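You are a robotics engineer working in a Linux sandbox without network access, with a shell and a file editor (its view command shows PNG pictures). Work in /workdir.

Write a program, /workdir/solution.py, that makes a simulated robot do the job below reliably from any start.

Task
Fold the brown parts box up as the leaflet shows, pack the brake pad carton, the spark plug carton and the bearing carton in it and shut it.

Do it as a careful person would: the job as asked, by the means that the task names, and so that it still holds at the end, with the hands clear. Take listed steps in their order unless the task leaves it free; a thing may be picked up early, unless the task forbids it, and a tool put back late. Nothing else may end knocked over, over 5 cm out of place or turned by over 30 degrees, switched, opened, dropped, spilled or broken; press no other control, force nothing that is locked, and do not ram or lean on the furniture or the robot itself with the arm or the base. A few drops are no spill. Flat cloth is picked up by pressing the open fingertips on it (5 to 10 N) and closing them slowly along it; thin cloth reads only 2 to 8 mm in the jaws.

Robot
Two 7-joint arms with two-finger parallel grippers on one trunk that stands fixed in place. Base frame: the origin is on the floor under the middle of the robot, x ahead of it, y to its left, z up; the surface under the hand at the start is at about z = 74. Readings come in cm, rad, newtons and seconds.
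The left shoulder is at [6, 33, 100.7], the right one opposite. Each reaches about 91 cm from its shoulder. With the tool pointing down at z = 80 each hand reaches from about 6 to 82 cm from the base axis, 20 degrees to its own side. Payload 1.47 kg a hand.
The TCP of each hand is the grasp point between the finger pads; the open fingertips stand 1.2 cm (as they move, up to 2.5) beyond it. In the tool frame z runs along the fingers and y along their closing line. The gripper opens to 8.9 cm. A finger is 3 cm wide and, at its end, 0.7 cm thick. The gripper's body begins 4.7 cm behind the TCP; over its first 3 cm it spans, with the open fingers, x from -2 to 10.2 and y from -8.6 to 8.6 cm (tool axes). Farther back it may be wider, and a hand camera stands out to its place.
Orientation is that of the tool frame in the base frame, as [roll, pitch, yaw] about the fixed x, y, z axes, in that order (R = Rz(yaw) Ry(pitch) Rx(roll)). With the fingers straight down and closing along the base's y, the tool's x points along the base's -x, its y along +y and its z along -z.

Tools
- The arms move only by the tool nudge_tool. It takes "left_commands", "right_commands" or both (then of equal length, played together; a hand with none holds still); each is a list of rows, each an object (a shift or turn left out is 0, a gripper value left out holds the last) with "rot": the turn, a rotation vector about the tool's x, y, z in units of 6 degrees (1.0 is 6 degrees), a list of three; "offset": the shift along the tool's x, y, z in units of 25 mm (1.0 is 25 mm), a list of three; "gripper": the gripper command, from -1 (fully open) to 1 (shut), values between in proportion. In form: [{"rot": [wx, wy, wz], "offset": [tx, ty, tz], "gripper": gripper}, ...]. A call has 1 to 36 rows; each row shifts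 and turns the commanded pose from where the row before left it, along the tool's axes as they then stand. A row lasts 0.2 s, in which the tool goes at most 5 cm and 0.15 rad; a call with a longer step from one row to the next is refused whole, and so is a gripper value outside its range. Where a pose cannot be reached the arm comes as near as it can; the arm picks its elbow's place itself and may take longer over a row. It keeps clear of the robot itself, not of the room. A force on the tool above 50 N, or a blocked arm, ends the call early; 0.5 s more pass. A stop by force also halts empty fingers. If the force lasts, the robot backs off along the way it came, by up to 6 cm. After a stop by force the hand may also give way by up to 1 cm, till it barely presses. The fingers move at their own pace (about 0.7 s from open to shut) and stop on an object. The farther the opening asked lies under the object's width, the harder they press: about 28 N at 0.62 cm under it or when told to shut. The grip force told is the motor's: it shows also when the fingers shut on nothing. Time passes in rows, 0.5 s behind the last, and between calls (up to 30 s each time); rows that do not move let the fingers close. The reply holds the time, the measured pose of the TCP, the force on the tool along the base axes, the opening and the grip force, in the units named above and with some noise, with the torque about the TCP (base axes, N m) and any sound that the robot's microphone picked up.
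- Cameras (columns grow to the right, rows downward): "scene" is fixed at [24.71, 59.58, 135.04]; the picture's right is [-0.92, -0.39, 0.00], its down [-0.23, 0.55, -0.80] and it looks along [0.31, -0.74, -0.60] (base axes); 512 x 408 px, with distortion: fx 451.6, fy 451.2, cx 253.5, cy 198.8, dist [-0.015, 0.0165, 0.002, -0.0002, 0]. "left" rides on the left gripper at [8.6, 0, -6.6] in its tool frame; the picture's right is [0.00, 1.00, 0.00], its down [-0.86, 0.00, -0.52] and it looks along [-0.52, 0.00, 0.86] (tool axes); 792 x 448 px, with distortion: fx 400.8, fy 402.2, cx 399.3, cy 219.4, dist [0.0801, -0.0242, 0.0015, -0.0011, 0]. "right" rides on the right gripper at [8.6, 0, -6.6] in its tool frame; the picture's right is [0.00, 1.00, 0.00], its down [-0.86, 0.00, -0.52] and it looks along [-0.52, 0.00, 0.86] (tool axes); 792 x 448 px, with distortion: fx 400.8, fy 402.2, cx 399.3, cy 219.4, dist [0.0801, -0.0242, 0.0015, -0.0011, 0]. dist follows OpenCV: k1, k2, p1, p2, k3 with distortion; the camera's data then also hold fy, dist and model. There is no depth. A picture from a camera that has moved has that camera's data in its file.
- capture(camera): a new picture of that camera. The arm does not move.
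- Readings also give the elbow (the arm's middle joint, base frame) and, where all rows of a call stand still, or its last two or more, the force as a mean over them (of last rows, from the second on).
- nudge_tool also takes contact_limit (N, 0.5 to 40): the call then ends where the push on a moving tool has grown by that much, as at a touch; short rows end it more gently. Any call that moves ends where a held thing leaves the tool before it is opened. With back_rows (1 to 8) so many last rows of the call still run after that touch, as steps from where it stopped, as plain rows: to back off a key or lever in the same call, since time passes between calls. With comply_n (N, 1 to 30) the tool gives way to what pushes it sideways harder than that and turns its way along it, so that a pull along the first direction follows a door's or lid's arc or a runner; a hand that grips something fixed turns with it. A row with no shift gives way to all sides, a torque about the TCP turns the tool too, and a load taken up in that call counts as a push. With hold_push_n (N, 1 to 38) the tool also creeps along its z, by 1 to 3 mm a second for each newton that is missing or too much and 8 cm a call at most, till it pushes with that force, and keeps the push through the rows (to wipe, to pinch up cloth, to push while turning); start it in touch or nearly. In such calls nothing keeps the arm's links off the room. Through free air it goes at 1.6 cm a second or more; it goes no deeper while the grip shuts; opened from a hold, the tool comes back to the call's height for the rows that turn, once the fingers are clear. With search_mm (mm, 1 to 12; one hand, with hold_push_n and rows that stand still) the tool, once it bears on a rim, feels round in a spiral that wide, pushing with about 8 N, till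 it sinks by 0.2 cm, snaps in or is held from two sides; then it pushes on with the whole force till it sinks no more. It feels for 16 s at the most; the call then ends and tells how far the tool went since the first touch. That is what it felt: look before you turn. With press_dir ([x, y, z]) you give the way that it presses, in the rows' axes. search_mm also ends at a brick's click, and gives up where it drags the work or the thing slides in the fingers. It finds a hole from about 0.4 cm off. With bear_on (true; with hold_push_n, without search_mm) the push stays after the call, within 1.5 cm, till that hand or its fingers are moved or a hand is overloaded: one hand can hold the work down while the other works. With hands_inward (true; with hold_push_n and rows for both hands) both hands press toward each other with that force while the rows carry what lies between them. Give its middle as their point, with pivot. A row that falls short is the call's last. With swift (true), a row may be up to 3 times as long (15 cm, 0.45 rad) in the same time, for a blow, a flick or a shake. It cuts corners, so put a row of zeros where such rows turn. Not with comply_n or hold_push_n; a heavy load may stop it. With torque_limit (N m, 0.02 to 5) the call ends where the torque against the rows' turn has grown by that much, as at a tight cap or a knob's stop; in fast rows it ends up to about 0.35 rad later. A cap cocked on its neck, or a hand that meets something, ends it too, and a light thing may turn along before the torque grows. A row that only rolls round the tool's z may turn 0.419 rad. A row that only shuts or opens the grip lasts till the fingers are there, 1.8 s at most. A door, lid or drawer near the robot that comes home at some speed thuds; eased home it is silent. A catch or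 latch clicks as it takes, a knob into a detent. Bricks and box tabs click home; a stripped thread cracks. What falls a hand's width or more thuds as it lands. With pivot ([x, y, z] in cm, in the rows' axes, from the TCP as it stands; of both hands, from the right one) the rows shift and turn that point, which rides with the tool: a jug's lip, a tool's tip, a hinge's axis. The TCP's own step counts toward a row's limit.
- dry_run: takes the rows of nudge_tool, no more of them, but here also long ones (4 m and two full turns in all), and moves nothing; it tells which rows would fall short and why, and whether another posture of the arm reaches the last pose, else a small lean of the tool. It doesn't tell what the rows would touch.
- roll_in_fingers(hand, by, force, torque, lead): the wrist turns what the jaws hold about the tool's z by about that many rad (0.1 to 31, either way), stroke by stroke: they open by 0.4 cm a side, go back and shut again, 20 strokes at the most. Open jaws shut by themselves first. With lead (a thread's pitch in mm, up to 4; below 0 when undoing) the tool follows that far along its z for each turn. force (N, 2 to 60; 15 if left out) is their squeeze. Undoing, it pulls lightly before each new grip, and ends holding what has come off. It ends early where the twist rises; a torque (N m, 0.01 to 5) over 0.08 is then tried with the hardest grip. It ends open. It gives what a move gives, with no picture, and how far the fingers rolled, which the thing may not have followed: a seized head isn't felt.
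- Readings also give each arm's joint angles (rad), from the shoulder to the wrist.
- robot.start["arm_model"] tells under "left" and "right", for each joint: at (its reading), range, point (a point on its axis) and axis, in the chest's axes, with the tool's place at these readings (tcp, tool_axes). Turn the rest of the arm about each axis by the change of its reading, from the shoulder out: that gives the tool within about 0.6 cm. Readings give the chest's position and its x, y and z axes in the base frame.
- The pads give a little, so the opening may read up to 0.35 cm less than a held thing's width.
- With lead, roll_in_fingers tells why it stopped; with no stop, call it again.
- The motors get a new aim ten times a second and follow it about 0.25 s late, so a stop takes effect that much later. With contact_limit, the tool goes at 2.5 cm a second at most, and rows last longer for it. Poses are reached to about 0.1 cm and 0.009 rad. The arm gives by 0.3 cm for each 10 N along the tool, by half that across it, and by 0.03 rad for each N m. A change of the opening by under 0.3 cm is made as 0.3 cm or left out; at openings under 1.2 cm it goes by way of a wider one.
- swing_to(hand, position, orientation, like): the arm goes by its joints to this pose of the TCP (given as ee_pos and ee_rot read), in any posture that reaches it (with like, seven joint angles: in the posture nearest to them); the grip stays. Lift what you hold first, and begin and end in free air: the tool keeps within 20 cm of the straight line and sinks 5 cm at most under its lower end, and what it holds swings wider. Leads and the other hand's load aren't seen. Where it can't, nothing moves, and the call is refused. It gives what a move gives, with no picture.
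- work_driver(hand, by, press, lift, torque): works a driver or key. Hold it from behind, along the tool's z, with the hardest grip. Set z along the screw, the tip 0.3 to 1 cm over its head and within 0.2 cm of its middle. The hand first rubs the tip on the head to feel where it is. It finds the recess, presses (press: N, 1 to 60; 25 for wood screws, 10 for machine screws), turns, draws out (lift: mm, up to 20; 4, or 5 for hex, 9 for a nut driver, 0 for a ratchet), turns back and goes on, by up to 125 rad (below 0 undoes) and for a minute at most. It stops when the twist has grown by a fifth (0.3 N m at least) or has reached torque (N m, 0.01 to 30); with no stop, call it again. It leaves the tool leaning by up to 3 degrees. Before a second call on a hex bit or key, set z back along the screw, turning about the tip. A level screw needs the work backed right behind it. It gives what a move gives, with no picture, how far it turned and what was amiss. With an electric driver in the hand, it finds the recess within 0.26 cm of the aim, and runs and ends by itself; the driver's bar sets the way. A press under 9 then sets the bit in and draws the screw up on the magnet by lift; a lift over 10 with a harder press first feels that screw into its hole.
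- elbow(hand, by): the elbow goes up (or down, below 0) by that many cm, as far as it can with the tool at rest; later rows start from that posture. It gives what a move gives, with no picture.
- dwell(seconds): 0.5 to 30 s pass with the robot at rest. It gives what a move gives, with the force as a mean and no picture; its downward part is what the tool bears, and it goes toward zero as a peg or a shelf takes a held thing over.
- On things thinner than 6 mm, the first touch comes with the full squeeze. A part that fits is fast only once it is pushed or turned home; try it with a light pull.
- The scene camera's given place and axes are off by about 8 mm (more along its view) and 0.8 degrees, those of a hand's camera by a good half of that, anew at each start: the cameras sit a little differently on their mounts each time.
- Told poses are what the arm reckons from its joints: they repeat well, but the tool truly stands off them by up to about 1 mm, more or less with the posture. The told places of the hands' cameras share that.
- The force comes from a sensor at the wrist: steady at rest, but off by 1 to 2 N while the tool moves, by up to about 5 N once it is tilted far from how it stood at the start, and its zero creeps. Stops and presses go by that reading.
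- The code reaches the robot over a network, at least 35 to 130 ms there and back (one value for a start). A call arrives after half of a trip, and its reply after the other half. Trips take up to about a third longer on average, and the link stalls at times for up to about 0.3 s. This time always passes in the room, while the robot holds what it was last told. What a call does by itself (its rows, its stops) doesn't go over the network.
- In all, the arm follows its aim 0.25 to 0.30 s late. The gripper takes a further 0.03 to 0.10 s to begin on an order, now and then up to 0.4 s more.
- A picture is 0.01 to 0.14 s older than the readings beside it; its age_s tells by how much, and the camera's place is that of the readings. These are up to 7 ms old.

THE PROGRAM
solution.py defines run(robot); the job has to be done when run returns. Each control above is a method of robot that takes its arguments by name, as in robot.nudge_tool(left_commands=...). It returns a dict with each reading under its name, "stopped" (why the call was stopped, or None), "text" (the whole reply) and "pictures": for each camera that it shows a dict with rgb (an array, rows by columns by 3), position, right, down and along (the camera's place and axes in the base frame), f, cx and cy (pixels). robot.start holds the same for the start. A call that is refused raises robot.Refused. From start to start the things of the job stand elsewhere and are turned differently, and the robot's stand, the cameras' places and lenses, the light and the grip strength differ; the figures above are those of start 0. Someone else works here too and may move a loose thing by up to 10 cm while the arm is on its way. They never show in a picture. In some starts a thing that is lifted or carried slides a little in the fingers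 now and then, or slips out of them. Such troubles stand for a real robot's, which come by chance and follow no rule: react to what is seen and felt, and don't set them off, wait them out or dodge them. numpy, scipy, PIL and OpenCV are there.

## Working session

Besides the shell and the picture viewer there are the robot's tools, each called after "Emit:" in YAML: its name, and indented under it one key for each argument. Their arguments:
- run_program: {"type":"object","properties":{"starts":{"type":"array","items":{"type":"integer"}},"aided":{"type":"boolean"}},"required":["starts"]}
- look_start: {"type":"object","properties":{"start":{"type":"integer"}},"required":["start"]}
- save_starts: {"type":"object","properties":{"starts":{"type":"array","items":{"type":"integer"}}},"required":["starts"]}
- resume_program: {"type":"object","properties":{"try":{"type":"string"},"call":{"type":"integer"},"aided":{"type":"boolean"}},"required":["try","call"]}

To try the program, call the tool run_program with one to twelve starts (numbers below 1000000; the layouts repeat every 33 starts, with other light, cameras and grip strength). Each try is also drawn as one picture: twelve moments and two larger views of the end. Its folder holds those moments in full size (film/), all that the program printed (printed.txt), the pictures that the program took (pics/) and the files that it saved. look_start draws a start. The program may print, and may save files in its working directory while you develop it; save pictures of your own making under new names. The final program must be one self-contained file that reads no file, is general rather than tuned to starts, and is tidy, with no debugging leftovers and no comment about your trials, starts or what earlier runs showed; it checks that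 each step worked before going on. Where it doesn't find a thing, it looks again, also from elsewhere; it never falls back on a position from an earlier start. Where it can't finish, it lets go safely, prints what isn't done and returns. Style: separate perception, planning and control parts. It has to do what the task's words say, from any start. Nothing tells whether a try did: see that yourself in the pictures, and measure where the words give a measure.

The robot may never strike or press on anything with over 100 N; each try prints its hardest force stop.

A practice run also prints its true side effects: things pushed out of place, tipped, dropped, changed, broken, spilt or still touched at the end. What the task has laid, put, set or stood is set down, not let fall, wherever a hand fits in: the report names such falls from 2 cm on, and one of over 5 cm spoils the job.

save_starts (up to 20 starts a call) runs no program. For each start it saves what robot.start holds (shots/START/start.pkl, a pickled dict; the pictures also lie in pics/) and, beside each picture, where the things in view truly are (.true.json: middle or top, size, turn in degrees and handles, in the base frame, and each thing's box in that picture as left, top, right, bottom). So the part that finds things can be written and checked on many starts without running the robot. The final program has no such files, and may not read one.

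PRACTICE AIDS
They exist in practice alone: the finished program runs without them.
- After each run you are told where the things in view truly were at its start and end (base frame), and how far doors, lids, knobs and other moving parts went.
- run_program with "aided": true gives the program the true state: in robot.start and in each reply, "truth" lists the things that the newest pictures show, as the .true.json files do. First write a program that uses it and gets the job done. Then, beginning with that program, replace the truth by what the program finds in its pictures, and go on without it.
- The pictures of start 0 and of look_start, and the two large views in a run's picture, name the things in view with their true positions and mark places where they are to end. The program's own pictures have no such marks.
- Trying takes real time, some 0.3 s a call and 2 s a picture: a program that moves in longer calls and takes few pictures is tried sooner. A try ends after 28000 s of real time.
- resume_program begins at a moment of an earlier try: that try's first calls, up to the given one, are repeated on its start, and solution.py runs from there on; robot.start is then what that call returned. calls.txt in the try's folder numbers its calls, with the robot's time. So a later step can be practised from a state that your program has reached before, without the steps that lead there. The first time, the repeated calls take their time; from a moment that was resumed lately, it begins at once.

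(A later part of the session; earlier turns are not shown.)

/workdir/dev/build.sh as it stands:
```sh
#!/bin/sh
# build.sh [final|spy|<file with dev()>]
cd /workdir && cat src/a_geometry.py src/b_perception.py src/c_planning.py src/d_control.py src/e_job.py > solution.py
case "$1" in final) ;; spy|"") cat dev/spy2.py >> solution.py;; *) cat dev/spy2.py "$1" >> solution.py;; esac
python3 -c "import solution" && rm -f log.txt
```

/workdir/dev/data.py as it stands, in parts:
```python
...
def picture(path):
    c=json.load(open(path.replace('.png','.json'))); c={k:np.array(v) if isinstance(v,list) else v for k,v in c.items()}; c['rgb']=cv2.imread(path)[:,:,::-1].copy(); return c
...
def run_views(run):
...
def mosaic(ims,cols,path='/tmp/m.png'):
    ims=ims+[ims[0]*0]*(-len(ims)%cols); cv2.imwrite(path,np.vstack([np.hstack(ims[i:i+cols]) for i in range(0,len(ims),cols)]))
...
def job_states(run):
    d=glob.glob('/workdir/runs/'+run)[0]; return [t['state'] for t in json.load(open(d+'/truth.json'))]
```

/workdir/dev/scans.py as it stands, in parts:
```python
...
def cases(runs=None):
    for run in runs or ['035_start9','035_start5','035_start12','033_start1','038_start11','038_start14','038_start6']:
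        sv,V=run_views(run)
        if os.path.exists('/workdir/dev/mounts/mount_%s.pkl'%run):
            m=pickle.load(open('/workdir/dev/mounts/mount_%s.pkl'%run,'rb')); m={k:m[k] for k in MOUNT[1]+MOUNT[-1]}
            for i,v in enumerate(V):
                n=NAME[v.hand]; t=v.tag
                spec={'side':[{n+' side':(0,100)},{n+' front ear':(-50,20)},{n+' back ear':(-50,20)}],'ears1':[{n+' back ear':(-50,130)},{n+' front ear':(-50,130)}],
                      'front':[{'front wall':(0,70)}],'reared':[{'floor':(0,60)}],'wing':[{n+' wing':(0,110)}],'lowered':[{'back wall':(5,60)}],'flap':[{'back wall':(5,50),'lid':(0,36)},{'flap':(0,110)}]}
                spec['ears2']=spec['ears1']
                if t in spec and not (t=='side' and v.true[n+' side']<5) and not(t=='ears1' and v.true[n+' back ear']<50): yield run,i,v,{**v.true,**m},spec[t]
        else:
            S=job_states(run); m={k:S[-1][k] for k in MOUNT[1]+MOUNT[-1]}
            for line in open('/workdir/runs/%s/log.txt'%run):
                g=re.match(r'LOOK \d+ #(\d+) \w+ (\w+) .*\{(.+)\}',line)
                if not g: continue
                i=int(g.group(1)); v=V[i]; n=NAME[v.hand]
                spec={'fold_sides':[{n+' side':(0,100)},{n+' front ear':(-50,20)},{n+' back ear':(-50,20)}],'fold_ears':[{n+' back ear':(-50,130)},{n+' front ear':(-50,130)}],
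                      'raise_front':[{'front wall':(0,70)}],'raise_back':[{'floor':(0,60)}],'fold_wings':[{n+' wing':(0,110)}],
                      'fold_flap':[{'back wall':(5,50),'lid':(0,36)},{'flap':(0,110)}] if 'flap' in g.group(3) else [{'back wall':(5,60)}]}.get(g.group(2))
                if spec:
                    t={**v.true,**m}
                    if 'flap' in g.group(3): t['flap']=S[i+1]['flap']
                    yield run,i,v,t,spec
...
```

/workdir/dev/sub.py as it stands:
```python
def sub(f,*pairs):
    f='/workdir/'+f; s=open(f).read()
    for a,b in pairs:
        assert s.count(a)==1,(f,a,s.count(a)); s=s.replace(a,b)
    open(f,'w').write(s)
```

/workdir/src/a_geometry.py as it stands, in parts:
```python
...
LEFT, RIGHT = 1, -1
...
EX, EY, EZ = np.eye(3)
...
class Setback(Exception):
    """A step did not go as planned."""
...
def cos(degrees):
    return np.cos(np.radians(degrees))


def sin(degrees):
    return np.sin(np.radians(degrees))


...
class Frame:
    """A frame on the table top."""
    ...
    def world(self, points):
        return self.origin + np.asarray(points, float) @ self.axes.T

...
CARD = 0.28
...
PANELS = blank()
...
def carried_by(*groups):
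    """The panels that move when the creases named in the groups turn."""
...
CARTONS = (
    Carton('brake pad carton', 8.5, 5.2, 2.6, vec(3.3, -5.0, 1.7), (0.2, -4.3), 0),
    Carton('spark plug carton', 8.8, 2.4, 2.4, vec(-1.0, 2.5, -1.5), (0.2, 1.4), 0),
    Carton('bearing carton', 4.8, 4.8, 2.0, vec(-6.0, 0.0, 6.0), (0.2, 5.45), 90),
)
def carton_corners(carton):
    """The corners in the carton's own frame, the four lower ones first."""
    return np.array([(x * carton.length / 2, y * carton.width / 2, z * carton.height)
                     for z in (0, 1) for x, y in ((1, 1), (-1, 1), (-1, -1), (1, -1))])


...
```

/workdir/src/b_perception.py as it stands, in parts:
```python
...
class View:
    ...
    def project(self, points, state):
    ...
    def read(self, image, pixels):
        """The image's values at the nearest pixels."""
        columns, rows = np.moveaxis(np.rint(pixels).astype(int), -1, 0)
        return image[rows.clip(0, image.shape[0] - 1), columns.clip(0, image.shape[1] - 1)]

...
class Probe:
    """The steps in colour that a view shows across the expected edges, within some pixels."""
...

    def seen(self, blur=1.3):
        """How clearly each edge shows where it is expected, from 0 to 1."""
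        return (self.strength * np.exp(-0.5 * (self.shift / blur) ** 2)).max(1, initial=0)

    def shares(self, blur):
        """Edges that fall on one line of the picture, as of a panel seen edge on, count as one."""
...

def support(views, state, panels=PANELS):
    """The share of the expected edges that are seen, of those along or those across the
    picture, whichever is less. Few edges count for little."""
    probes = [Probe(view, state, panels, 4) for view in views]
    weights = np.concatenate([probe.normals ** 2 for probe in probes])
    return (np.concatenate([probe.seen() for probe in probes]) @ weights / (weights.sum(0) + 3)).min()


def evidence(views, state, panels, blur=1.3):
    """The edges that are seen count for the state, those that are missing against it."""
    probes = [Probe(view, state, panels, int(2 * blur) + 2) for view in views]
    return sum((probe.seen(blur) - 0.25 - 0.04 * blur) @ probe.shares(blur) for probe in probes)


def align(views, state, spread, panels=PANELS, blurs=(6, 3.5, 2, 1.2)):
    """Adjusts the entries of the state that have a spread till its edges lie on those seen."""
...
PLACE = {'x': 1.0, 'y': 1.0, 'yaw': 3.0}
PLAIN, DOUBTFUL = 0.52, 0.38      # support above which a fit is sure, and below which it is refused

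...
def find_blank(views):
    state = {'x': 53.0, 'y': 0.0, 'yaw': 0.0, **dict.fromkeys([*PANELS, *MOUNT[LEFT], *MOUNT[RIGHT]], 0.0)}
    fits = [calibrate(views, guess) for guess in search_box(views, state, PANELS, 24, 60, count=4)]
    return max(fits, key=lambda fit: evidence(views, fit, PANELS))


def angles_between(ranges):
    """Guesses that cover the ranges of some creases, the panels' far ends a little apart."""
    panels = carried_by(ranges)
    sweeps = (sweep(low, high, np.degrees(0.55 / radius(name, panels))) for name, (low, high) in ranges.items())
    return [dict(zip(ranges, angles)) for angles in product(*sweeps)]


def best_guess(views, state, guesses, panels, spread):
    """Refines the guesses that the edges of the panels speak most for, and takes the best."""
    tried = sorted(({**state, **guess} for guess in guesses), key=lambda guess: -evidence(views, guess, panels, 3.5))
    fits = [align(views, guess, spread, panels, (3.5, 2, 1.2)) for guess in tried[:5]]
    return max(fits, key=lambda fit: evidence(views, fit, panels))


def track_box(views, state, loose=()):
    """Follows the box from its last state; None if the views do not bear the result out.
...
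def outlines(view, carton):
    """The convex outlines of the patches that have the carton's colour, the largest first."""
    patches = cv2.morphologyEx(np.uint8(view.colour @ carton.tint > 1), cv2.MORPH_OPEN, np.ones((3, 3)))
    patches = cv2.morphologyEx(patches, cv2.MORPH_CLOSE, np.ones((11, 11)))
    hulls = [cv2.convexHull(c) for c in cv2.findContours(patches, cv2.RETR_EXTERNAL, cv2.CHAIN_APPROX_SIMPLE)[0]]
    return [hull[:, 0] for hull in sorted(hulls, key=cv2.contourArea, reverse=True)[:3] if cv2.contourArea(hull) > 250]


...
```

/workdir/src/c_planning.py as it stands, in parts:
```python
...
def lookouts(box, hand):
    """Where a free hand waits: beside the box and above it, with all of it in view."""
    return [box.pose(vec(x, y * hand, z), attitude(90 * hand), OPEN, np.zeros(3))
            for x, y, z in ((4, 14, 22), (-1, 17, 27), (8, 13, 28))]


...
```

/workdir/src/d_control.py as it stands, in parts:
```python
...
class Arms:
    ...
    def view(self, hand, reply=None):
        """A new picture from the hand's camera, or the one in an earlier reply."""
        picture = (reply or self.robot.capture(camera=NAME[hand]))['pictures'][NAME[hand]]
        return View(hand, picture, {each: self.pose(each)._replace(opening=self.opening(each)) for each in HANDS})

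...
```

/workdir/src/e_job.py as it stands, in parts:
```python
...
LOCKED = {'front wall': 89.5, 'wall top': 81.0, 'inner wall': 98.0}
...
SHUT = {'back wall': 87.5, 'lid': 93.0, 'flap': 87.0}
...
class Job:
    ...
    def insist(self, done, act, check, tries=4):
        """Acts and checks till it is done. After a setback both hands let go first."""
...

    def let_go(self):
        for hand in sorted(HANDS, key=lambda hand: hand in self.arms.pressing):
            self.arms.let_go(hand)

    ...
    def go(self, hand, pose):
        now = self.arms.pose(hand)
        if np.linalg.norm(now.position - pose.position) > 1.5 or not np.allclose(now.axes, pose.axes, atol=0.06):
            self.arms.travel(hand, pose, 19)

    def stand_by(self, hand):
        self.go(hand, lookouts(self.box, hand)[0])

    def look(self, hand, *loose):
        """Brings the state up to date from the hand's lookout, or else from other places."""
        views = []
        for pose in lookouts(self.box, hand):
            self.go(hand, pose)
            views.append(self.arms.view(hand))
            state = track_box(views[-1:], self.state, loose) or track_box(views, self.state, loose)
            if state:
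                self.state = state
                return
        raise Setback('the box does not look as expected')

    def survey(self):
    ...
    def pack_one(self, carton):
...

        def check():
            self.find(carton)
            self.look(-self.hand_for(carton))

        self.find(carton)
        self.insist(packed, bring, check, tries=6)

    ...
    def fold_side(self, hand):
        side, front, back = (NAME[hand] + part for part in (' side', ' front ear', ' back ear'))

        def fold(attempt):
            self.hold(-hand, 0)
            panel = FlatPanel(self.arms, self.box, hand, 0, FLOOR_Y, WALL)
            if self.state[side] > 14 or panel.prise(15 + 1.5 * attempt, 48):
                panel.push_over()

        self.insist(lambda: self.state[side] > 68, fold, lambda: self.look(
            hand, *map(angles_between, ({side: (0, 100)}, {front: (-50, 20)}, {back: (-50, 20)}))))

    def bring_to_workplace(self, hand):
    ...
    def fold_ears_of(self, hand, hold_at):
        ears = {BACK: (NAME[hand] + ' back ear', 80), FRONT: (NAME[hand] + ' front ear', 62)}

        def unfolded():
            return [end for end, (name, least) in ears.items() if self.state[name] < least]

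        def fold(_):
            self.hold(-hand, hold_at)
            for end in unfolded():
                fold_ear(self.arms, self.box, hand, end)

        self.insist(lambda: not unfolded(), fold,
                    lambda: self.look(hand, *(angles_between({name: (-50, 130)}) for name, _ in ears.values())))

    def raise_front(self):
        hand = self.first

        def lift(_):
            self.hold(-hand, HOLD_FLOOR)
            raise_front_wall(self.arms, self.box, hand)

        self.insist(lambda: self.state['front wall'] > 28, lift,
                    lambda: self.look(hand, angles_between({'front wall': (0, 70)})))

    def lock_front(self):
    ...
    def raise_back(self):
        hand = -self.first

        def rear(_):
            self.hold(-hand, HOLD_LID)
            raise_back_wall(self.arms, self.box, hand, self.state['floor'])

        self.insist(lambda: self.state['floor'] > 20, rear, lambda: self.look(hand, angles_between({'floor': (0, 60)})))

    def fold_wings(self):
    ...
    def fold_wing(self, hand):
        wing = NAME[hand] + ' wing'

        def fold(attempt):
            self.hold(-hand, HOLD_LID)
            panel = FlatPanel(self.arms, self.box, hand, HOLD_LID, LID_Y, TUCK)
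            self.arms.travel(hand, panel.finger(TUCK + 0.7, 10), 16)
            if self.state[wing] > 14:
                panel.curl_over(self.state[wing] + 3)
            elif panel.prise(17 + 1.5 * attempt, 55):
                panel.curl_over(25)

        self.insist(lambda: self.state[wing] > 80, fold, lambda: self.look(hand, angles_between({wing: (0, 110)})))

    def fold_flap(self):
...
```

View /tmp/m.png

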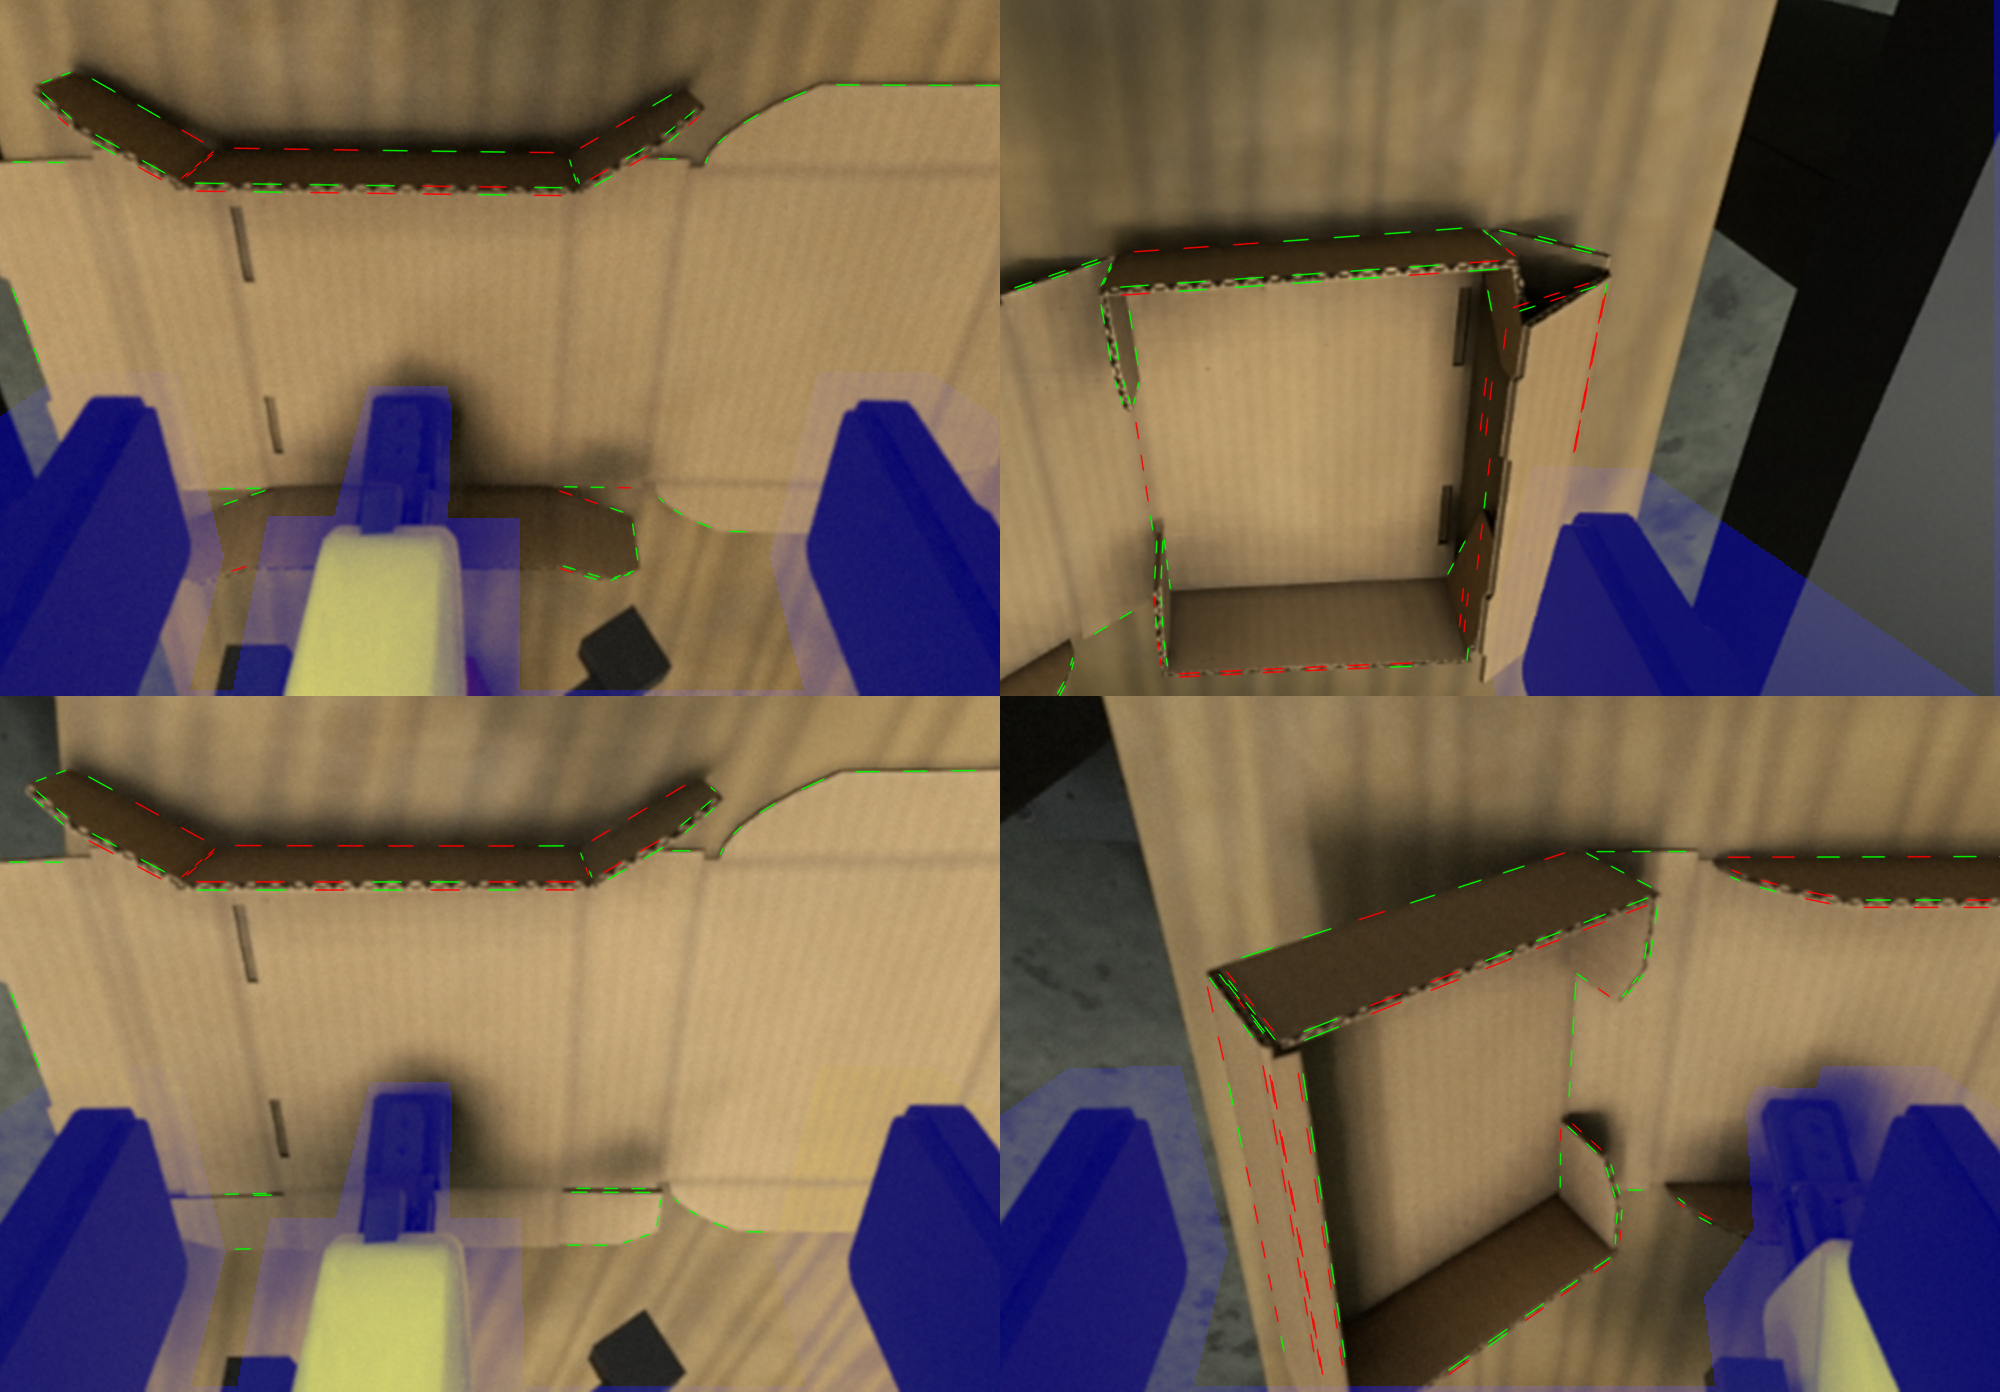

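```bash
cd /workdir && cat > /tmp/a.py <<'EOF'
__name__='x'
exec(open('/workdir/dev/scans.py').read())
rows={}
for run,i,v,t,spec in cases():
    s=align([v],t,PLACE)
    for k,sp in enumerate(spec):
        if len(sp)>1 or (run,i)==('033_start1',19): continue
        (name,(lo,hi)),=sp.items(); panels=carried_by(sp)-carried_by(*spec[k+1:])
        if name=='flap' and t[name]<5: t[name]=64
        A=np.arange(lo,hi+1,2.5); r=[]
        for b in (1.3,2,2.6,3.5):
            E=np.array([evidence([v],{**s,name:a},panels,b) for a in A]); near=abs(A-t[name])<12
            r.append((E[near].max(),E[~near].max(),A[E.argmax()]-t[name]))
        rows.setdefault(name.replace('left ','').replace('right ',''),[]).append(r)
for n,r in rows.items():
    r=np.array(r); print(n,len(r),'min true',r[:,:,0].min(0),'worst margin',(r[:,:,0]-r[:,:,1]).min(0),'worst ratio',(r[:,:,1]/r[:,:,0]).max(0),'err',abs(r[:,:,2]).max(0))
EOF
python3 /tmp/a.py
```

```text
side 14 min true [1.33 2.8  3.78 4.38] worst margin [-0.45  1.18  1.85  2.31] worst ratio [1.19 0.75 0.67 0.62] err [18.3  2.4  2.4  2.4]
front ear 29 min true [2.6  3.57 3.63 3.54] worst margin [2.7  3.22 3.19 2.97] worst ratio [0.16 0.23 0.32 0.41] err [1.4 1.4 1.4 1.4]
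back ear 29 min true [0.7  1.19 1.39 1.59] worst margin [1.06 1.26 1.27 1.31] worst ratio [0.35 0.31 0.3  0.34] err [3.6 3.2 3.2 3. ]
front wall 9 min true [5.58 6.88 7.23 7.2 ] worst margin [5.79 6.74 6.75 6.14] worst ratio [0.02 0.1  0.16 0.24] err [4.2 4.2 4.2 4.2]
floor 6 min true [ 7.72 12.58 14.39 14.98] worst margin [13.44 17.13 18.87 19.5 ] worst ratio [-0.26 -0.06 -0.    0.01] err [1.1 1.1 1.1 1.1]
wing 14 min true [3.24 5.47 6.56 7.08] worst margin [1.79 3.22 4.09 4.37] worst ratio [0.62 0.51 0.48 0.47] err [3.2 1.7 1.6 1.6]
back wall 5 min true [4.2  6.54 7.9  8.8 ] worst margin [ 8.11 10.02 11.09 11.74] worst ratio [-0.28 -0.16 -0.1  -0.05] err [1.5 1.5 1.  1.8]
flap 8 min true [1.22 1.39 1.35 1.26] worst margin [0.55 0.42 0.33 0.32] worst ratio [0.62 0.71 0.77 0.79] err [3.9 3.9 3.5 3.5]
```

```bash
cd /workdir && cat > /tmp/a.py <<'EOF'
__name__='x'
exec(open('/workdir/dev/scans.py').read())
def sups(views,state,panels=PANELS):
    probes=[Probe(view,state,panels,7) for view in views]; out=[]
    for b in (1.3,2,2.6):
        for sh in (0,1):
            w=np.concatenate([p.normals**2*(p.shares(b)[:,None] if sh else 1) for p in probes])
            out.append((np.concatenate([p.seen(b) for p in probes])@w/(w.sum(0)+3)).min())
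    return np.array(out)
rng=np.random.default_rng(0); T=[];F=[];tag=[]
for run in sys.argv[1:]:
    sv,V=run_views(run); S=job_states(run)
    for i,v in enumerate(V):
        if not v.tag.startswith('look') or i+1>=len(S): continue
        s=align([v],S[i+1] if abs(S[i+1]['x']-v.true['x'])<3 else S[i],PLACE); T.append(sups([v],s)); tag.append((run,i,v.tag))
        for _ in range(8):
            d=rng.uniform(1.5,6); a=rng.uniform(0,360); g={**s,'x':s['x']+d*cos(a),'y':s['y']+d*sin(a),'yaw':s['yaw']+rng.normal()*4}
            f=align([v],g,PLACE)
            if np.hypot(f['x']-s['x'],f['y']-s['y'])>0.6 or abs(f['yaw']-s['yaw'])>2: F.append(sups([v],f))
T=np.array(T);F=np.array(F)
print(len(T),len(F)); print('true min',T.min(0),'p10',np.percentile(T,10,axis=0),'med',np.median(T,0)); print('false max',F.max(0),'p97',np.percentile(F,97,axis=0),'med',np.median(F,0))
for k in np.argsort(T[:,3])[:4]: print(tag[k],T[k])
EOF
python3 /tmp/a.py 038_start11 038_start14 & python3 /tmp/a.py 038_start6; wait
```

```text
29 202
true min [0.11 0.11 0.13 0.13 0.15 0.15] p10 [0.45 0.48 0.52 0.55 0.55 0.57] med [0.58 0.59 0.64 0.66 0.67 0.68]
false max [0.27 0.27 0.34 0.32 0.39 0.37] p97 [0.24 0.24 0.28 0.29 0.31 0.33] med [0.13 0.12 0.17 0.15 0.19 0.17]
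('038_start6', 28, 'look<fold_wing<fold_wings') [0.11 0.11 0.13 0.13 0.15 0.15]
('038_start6', 55, 'look<close<shut') [0.37 0.32 0.46 0.4  0.5  0.44]
('038_start6', 27, 'look<hold<fold<fold_wing<fold_wings') [0.45 0.46 0.53 0.53 0.56 0.56]
('038_start6', 22, 'look<lock<lock_front') [0.45 0.51 0.49 0.55 0.51 0.57]
50 358
true min [0.12 0.11 0.14 0.14 0.15 0.15] p10 [0.46 0.48 0.54 0.57 0.57 0.6 ] med [0.58 0.58 0.66 0.66 0.7  0.69]
false max [0.37 0.34 0.46 0.42 0.52 0.48] p97 [0.26 0.27 0.32 0.31 0.36 0.35] med [0.12 0.11 0.15 0.14 0.17 0.16]
('038_start14', 22, 'look<fold_wing<fold_wings') [0.12 0.11 0.14 0.14 0.15 0.15]
('038_start14', 50, 'look<close<shut') [0.33 0.32 0.42 0.38 0.47 0.41]
('038_start14', 20, 'look<fold_wing<fold_wings') [0.45 0.45 0.53 0.53 0.56 0.56]
('038_start14', 19, 'look<raise_back') [0.45 0.46 0.53 0.53 0.56 0.56]
```

```bash
cd /workdir && python3 - <<'EOF'
exec(open('dev/sub.py').read())
sub('src/b_perception.py',
("def seen(self, blur=1.3):","def seen(self, blur):"),
("""def support(views, state, panels=PANELS):
    \"\"\"The share of the expected edges that are seen, of those along or those across the
    picture, whichever is less. Few edges count for little.\"\"\"
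    probes = [Probe(view, state, panels, 4) for view in views]
    weights = np.concatenate([probe.normals ** 2 for probe in probes])
    return (np.concatenate([probe.seen() for probe in probes]) @ weights / (weights.sum(0) + 3)).min()
""","""def support(views, state, panels=PANELS, blur=2):
    \"\"\"The share of the expected edges that are seen, of those along or those across the
    picture, whichever is less. Few edges count for little.\"\"\"
    probes = [Probe(view, state, panels, 2 * blur + 2) for view in views]
    weights = np.concatenate([probe.normals ** 2 * probe.shares(blur)[:, None] for probe in probes])
    return (np.concatenate([probe.seen(blur) for probe in probes]) @ weights / (weights.sum(0) + 3)).min()
"""),
("def evidence(views, state, panels, blur=1.3):","def evidence(views, state, panels, blur=3):"),
("""    probes = [Probe(view, state, panels, int(2 * blur) + 2) for view in views]
    return sum((probe.seen(blur) - 0.25 - 0.04 * blur) @ probe.shares(blur) for probe in probes)""",
"""    probes = [Probe(view, state, panels, 2 * blur + 2) for view in views]
    return sum((probe.seen(blur) - 0.37) @ probe.shares(blur) for probe in probes)"""),
("PLAIN, DOUBTFUL = 0.52, 0.38 ","PLAIN, DOUBTFUL = 0.50, 0.40 "),
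("key=lambda fit: evidence(views, fit, PANELS))","key=lambda fit: support(views, fit))"),
("-evidence(views, guess, panels, 3.5))","-evidence(views, guess, panels))"),
)
EOF
cat > /tmp/a.py <<'EOF'
exec(open('/workdir/dev/data.py').read())
ims=[]
for run,idx in (('038_start14',(37,38,39)),('038_start6',(41,42,43))):
    sv,V=run_views(run); S=job_states(run)
    for i in idx:
        v=V[i]; c=CARTONS[1]; im=v.picture['rgb'][:,:,::-1].copy()
        for o in outlines(v,c): cv2.polylines(im,[o],True,(255,0,255),1)
        t=v.T[c.name]; P=v.project(Frame(t['centre'][0],t['centre'][1],t['yaw']).world(carton_corners(c)+CARD*EZ),S[i])
        for p in P: cv2.circle(im,tuple(np.int32(p)),2,(0,255,0),-1)
        ims.append(im[:,100:700])
mosaic(ims,3)
EOF
python3 /tmp/a.py
```

```text
(no output)
```

View /tmp/m.png

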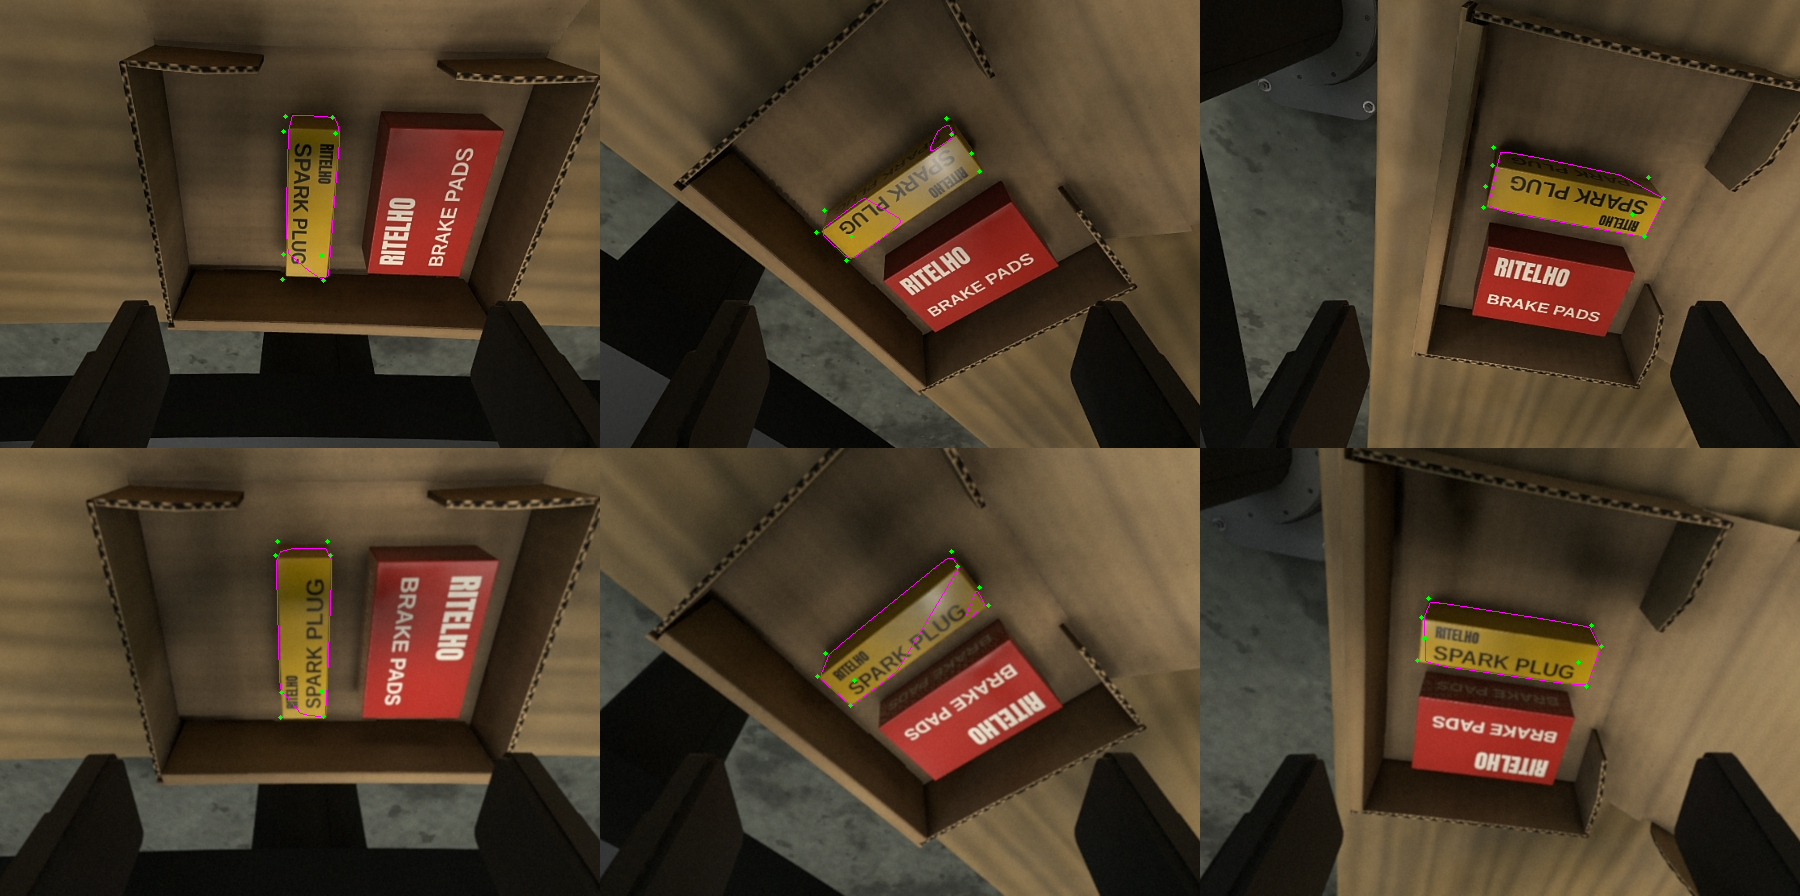

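```bash
cd /workdir && python3 - <<'EOF'
exec(open('dev/sub.py').read())
sub('src/e_job.py',
("""    def look(self, hand, *loose):
        \"\"\"Brings the state up to date from the hand's lookout, or else from other places.\"\"\"
        views = []
        for pose in lookouts(self.box, hand):
            self.go(hand, pose)
            views.append(self.arms.view(hand))
            state = track_box(views[-1:], self.state, loose) or track_box(views, self.state, loose)
            if state:
                self.state = state
                return
        raise Setback('the box does not look as expected')
""","""    def look(self, hand, *loose, expecting=lambda: True):
        \"\"\"Brings the state up to date from the hand's lookout. Where the box is not found or
        is not as expected, views from other places are added.\"\"\"
        views, before = [], self.state
        for pose in lookouts(self.box, hand):
            self.go(hand, pose)
            views.append(self.arms.view(hand))
            self.state = track_box(views, before, loose) or track_box(views[-1:], before, loose) or self.state
            if self.state is not before and expecting():
                return
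        if self.state is before:
            raise Setback('the box does not look as expected')
"""),
("""    def let_go(self):
        for hand in sorted""","""    def insist_on_fold(self, done, act, hand, *loose):
        self.insist(done, act, lambda: self.look(hand, *loose, expecting=done))

    def let_go(self):
        for hand in sorted"""),
("""        self.insist(lambda: self.state[side] > 68, fold, lambda: self.look(
            hand, *map(angles_between, ({side: (0, 100)}, {front: (-50, 20)}, {back: (-50, 20)}))))
""","""        ears_alike = [{**guess, back: guess[front]} for guess in angles_between({side: (0, 100), front: (-45, 5)})]
        self.insist_on_fold(lambda: self.state[side] > 68, fold, hand, ears_alike)
"""),
("""        self.insist(lambda: not unfolded(), fold,
                    lambda: self.look(hand, *(angles_between({name: (-50, 130)}) for name, _ in ears.values())))
""","""        self.insist_on_fold(lambda: not unfolded(), fold, hand,
                            *(angles_between({name: (-50, 130)}) for name, _ in ears.values()))
"""),
("""        self.insist(lambda: self.state['front wall'] > 28, lift,
                    lambda: self.look(hand, angles_between({'front wall': (0, 70)})))
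""","""        self.insist_on_fold(lambda: self.state['front wall'] > 28, lift, hand, angles_between({'front wall': (0, 70)}))
"""),
("""        def check():
            self.stand_by(squeezer)
            self.look(roller, [LOCKED] + sprung)

        self.insist(lambda: self.state['front wall'] > 80 and self.state['inner wall'] > 85, lock, check)
""","""        def locked():
            return self.state['front wall'] > 80 and self.state['inner wall'] > 85

        def check():
            self.stand_by(squeezer)
            self.look(roller, [LOCKED] + sprung, expecting=locked)

        self.insist(locked, lock, check)
"""),
("""        self.insist(lambda: self.state['floor'] > 20, rear, lambda: self.look(hand, angles_between({'floor': (0, 60)})))
""","""        self.insist_on_fold(lambda: self.state['floor'] > 20, rear, hand, angles_between({'floor': (0, 60)}))
"""),
("""        self.insist(lambda: self.state[wing] > 80, fold, lambda: self.look(hand, angles_between({wing: (0, 110)})))
""","""        self.insist_on_fold(lambda: self.state[wing] > 80, fold, hand, angles_between({wing: (0, 110)}))
"""),
("""        def check():
            lid = {'floor': (5, 60)} if self.state['floor'] else {'back wall': (5, 50), 'lid': (0, 36)}
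            self.look(hand, angles_between(lid), angles_between({'flap': (0, 110)}))

        self.insist(lambda: self.state['flap'] > 45, fold, check)
""","""        def bent():
            return self.state['flap'] > 45

        def check():
            lid = {'floor': (5, 60)} if self.state['floor'] else {'back wall': (5, 50), 'lid': (0, 36)}
            self.look(hand, angles_between(lid), angles_between({'flap': (0, 110)}), expecting=bent)

        self.insist(bent, fold, check)
"""),
("""        def check():
            self.stand_by(RIGHT)
            self.look(LEFT, [SHUT] + sprung)

        self.insist(lambda: self.state['back wall'] + self.state['lid'] > 174, close, check)
""","""        def is_shut():
            return self.state['back wall'] + self.state['lid'] > 174

        def check():
            self.stand_by(RIGHT)
            self.look(LEFT, [SHUT] + sprung, expecting=is_shut)

        self.insist(is_shut, close, check)
"""),
)
EOF
cat dev/mock.py | head -80
```

```text
# kinematic smoke test of solution.py with stubbed perception; flaky=probability of a forced stop
import sys,os,pickle,random,numpy as np
os.makedirs('/tmp/mock',exist_ok=True); os.chdir('/tmp/mock')
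G={'__name__':'solution'}; exec(compile(open('/workdir/solution.py').read(),'solution.py','exec'),G)
from scipy.spatial.transform import Rotation as R
k=int(sys.argv[1]); flaky=float(sys.argv[2]) if len(sys.argv)>2 else 0; random.seed(int(sys.argv[3]) if len(sys.argv)>3 else 0)
import json
T=json.load(open('/workdir/shots/%d/pics/000_scene.true.json'%k)); T={t['name']:t for t in (T['things'] if isinstance(T,dict) else T)}
class Robot:
    class Refused(Exception): pass
    def __init__(s): s.start=pickle.load(open('/workdir/shots/%d/start.pkl'%k,'rb')); s.r=dict(s.start); s.r.pop('truth',None); s.n=0
    def capture(s,camera): return {'pictures':{camera:s.start['pictures'][camera]}}
    def nudge_tool(s,**kw):
        h='left' if 'left_commands' in kw else 'right'; r=s.r=dict(s.r); s.n+=1
        p=np.array(r[h+'_ee_pos']); A=R.from_euler('xyz',r[h+'_ee_rot']).as_matrix(); rows=kw[h+'_commands']; assert 0<len(rows)<=36
        json.dumps(kw)
        for row in rows:
            assert np.linalg.norm(row['offset'])<=2 and np.linalg.norm(row['rot'])<=1.43
            p=p+A@np.array(row['offset'])*2.5; A=A@R.from_rotvec(np.radians(row['rot'])*6).as_matrix()
            if 'gripper' in row: r[h+'_opening']=(1-row['gripper'])/2*8.89
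        r[h+'_ee_pos']=list(p); r[h+'_ee_rot']=list(R.from_matrix(A).as_euler('xyz')); r['stopped']=None; r['text']=''
        r[h+'_joint angles']=[0]*6+[np.radians(G['wrap'](np.degrees(np.arctan2(A[1,0],A[0,0])))*(1 if h=='left' else -1))]
        f=sys._getframe(); names=[]
        while f: names.append(f.f_code.co_name); f=f.f_back
        if 'prise' in names: r[h+'_ft_force']=[0,(0 if 'travel' in names else 20)*(1 if h=='left' else -1),0]
        if 'fold_ear' in names: r[h+'_opening']=1.0
        if 'set_down' in names: s.moved=True
        if random.random()<flaky and 'look' not in names and 'find' not in names and 'let_go' not in names and 'check' not in names and 'survey' not in names: r['stopped']='force'
        return r
robot=Robot(); Frame=G['Frame']; b=T['brown parts box']
TYP={'side':79,'front ear':77,'back ear':93,'front wall':41,'floor':30,'wing':89,'back wall':30,'flap':62,'lid':17}
def track(views,state,loose=()):
    s=dict(state)
    for g in loose:
        if g[0] in (G['LOCKED'],G['SHUT'],G['ROLLED']): s.update(g[0] if random.random()>flaky*10 else g[-1]); continue
        for n in g[0]:
            v=TYP[n.replace('left ','').replace('right ','')]
            if 'ear' in n and max(x[n] for x in g)<30: v=-30
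            s[n]=v if random.random()>flaky*5 else v/2
    return s
def sight(views,state,c,edge,floor=0.):
    f=sys._getframe()
    while 'self' not in f.f_locals: f=f.f_back
    t=T.get(c.name,{'centre':[50,30],'yaw':0}); return G['Sighting'](f.f_locals['self'].cartons.get(c.name) or Frame(*t['centre'][:2],t['yaw']),0.05)
G.update(track_box=track,sight_carton=sight,check_pinch=lambda *a:None,support=lambda *a:0.7,calibrate=lambda v,s:s,find_table_edge=lambda *a:34.5,expected_end=lambda *a:np.zeros(9),held_end=lambda *a:np.zeros(9),
  find_blank=lambda v:{'x':b['centre'][0],'y':b['centre'][1],'yaw':G['wrap'](b['yaw']+90),**dict.fromkeys([*G['PANELS'],*G['MOUNT'][1],*G['MOUNT'][-1]],0.)})
G['run'](robot); print('calls',robot.n)
```

```bash
cd /workdir && dev/build.sh final && python3 dev/mock.py 5 && python3 dev/mock.py 9 0.02 3 | tail -3; dev/build.sh spy
```

```text
The box is folded, packed and shut.
calls 224
Setback: the right hand was stopped.
The box is folded, packed and shut.
calls 216
```

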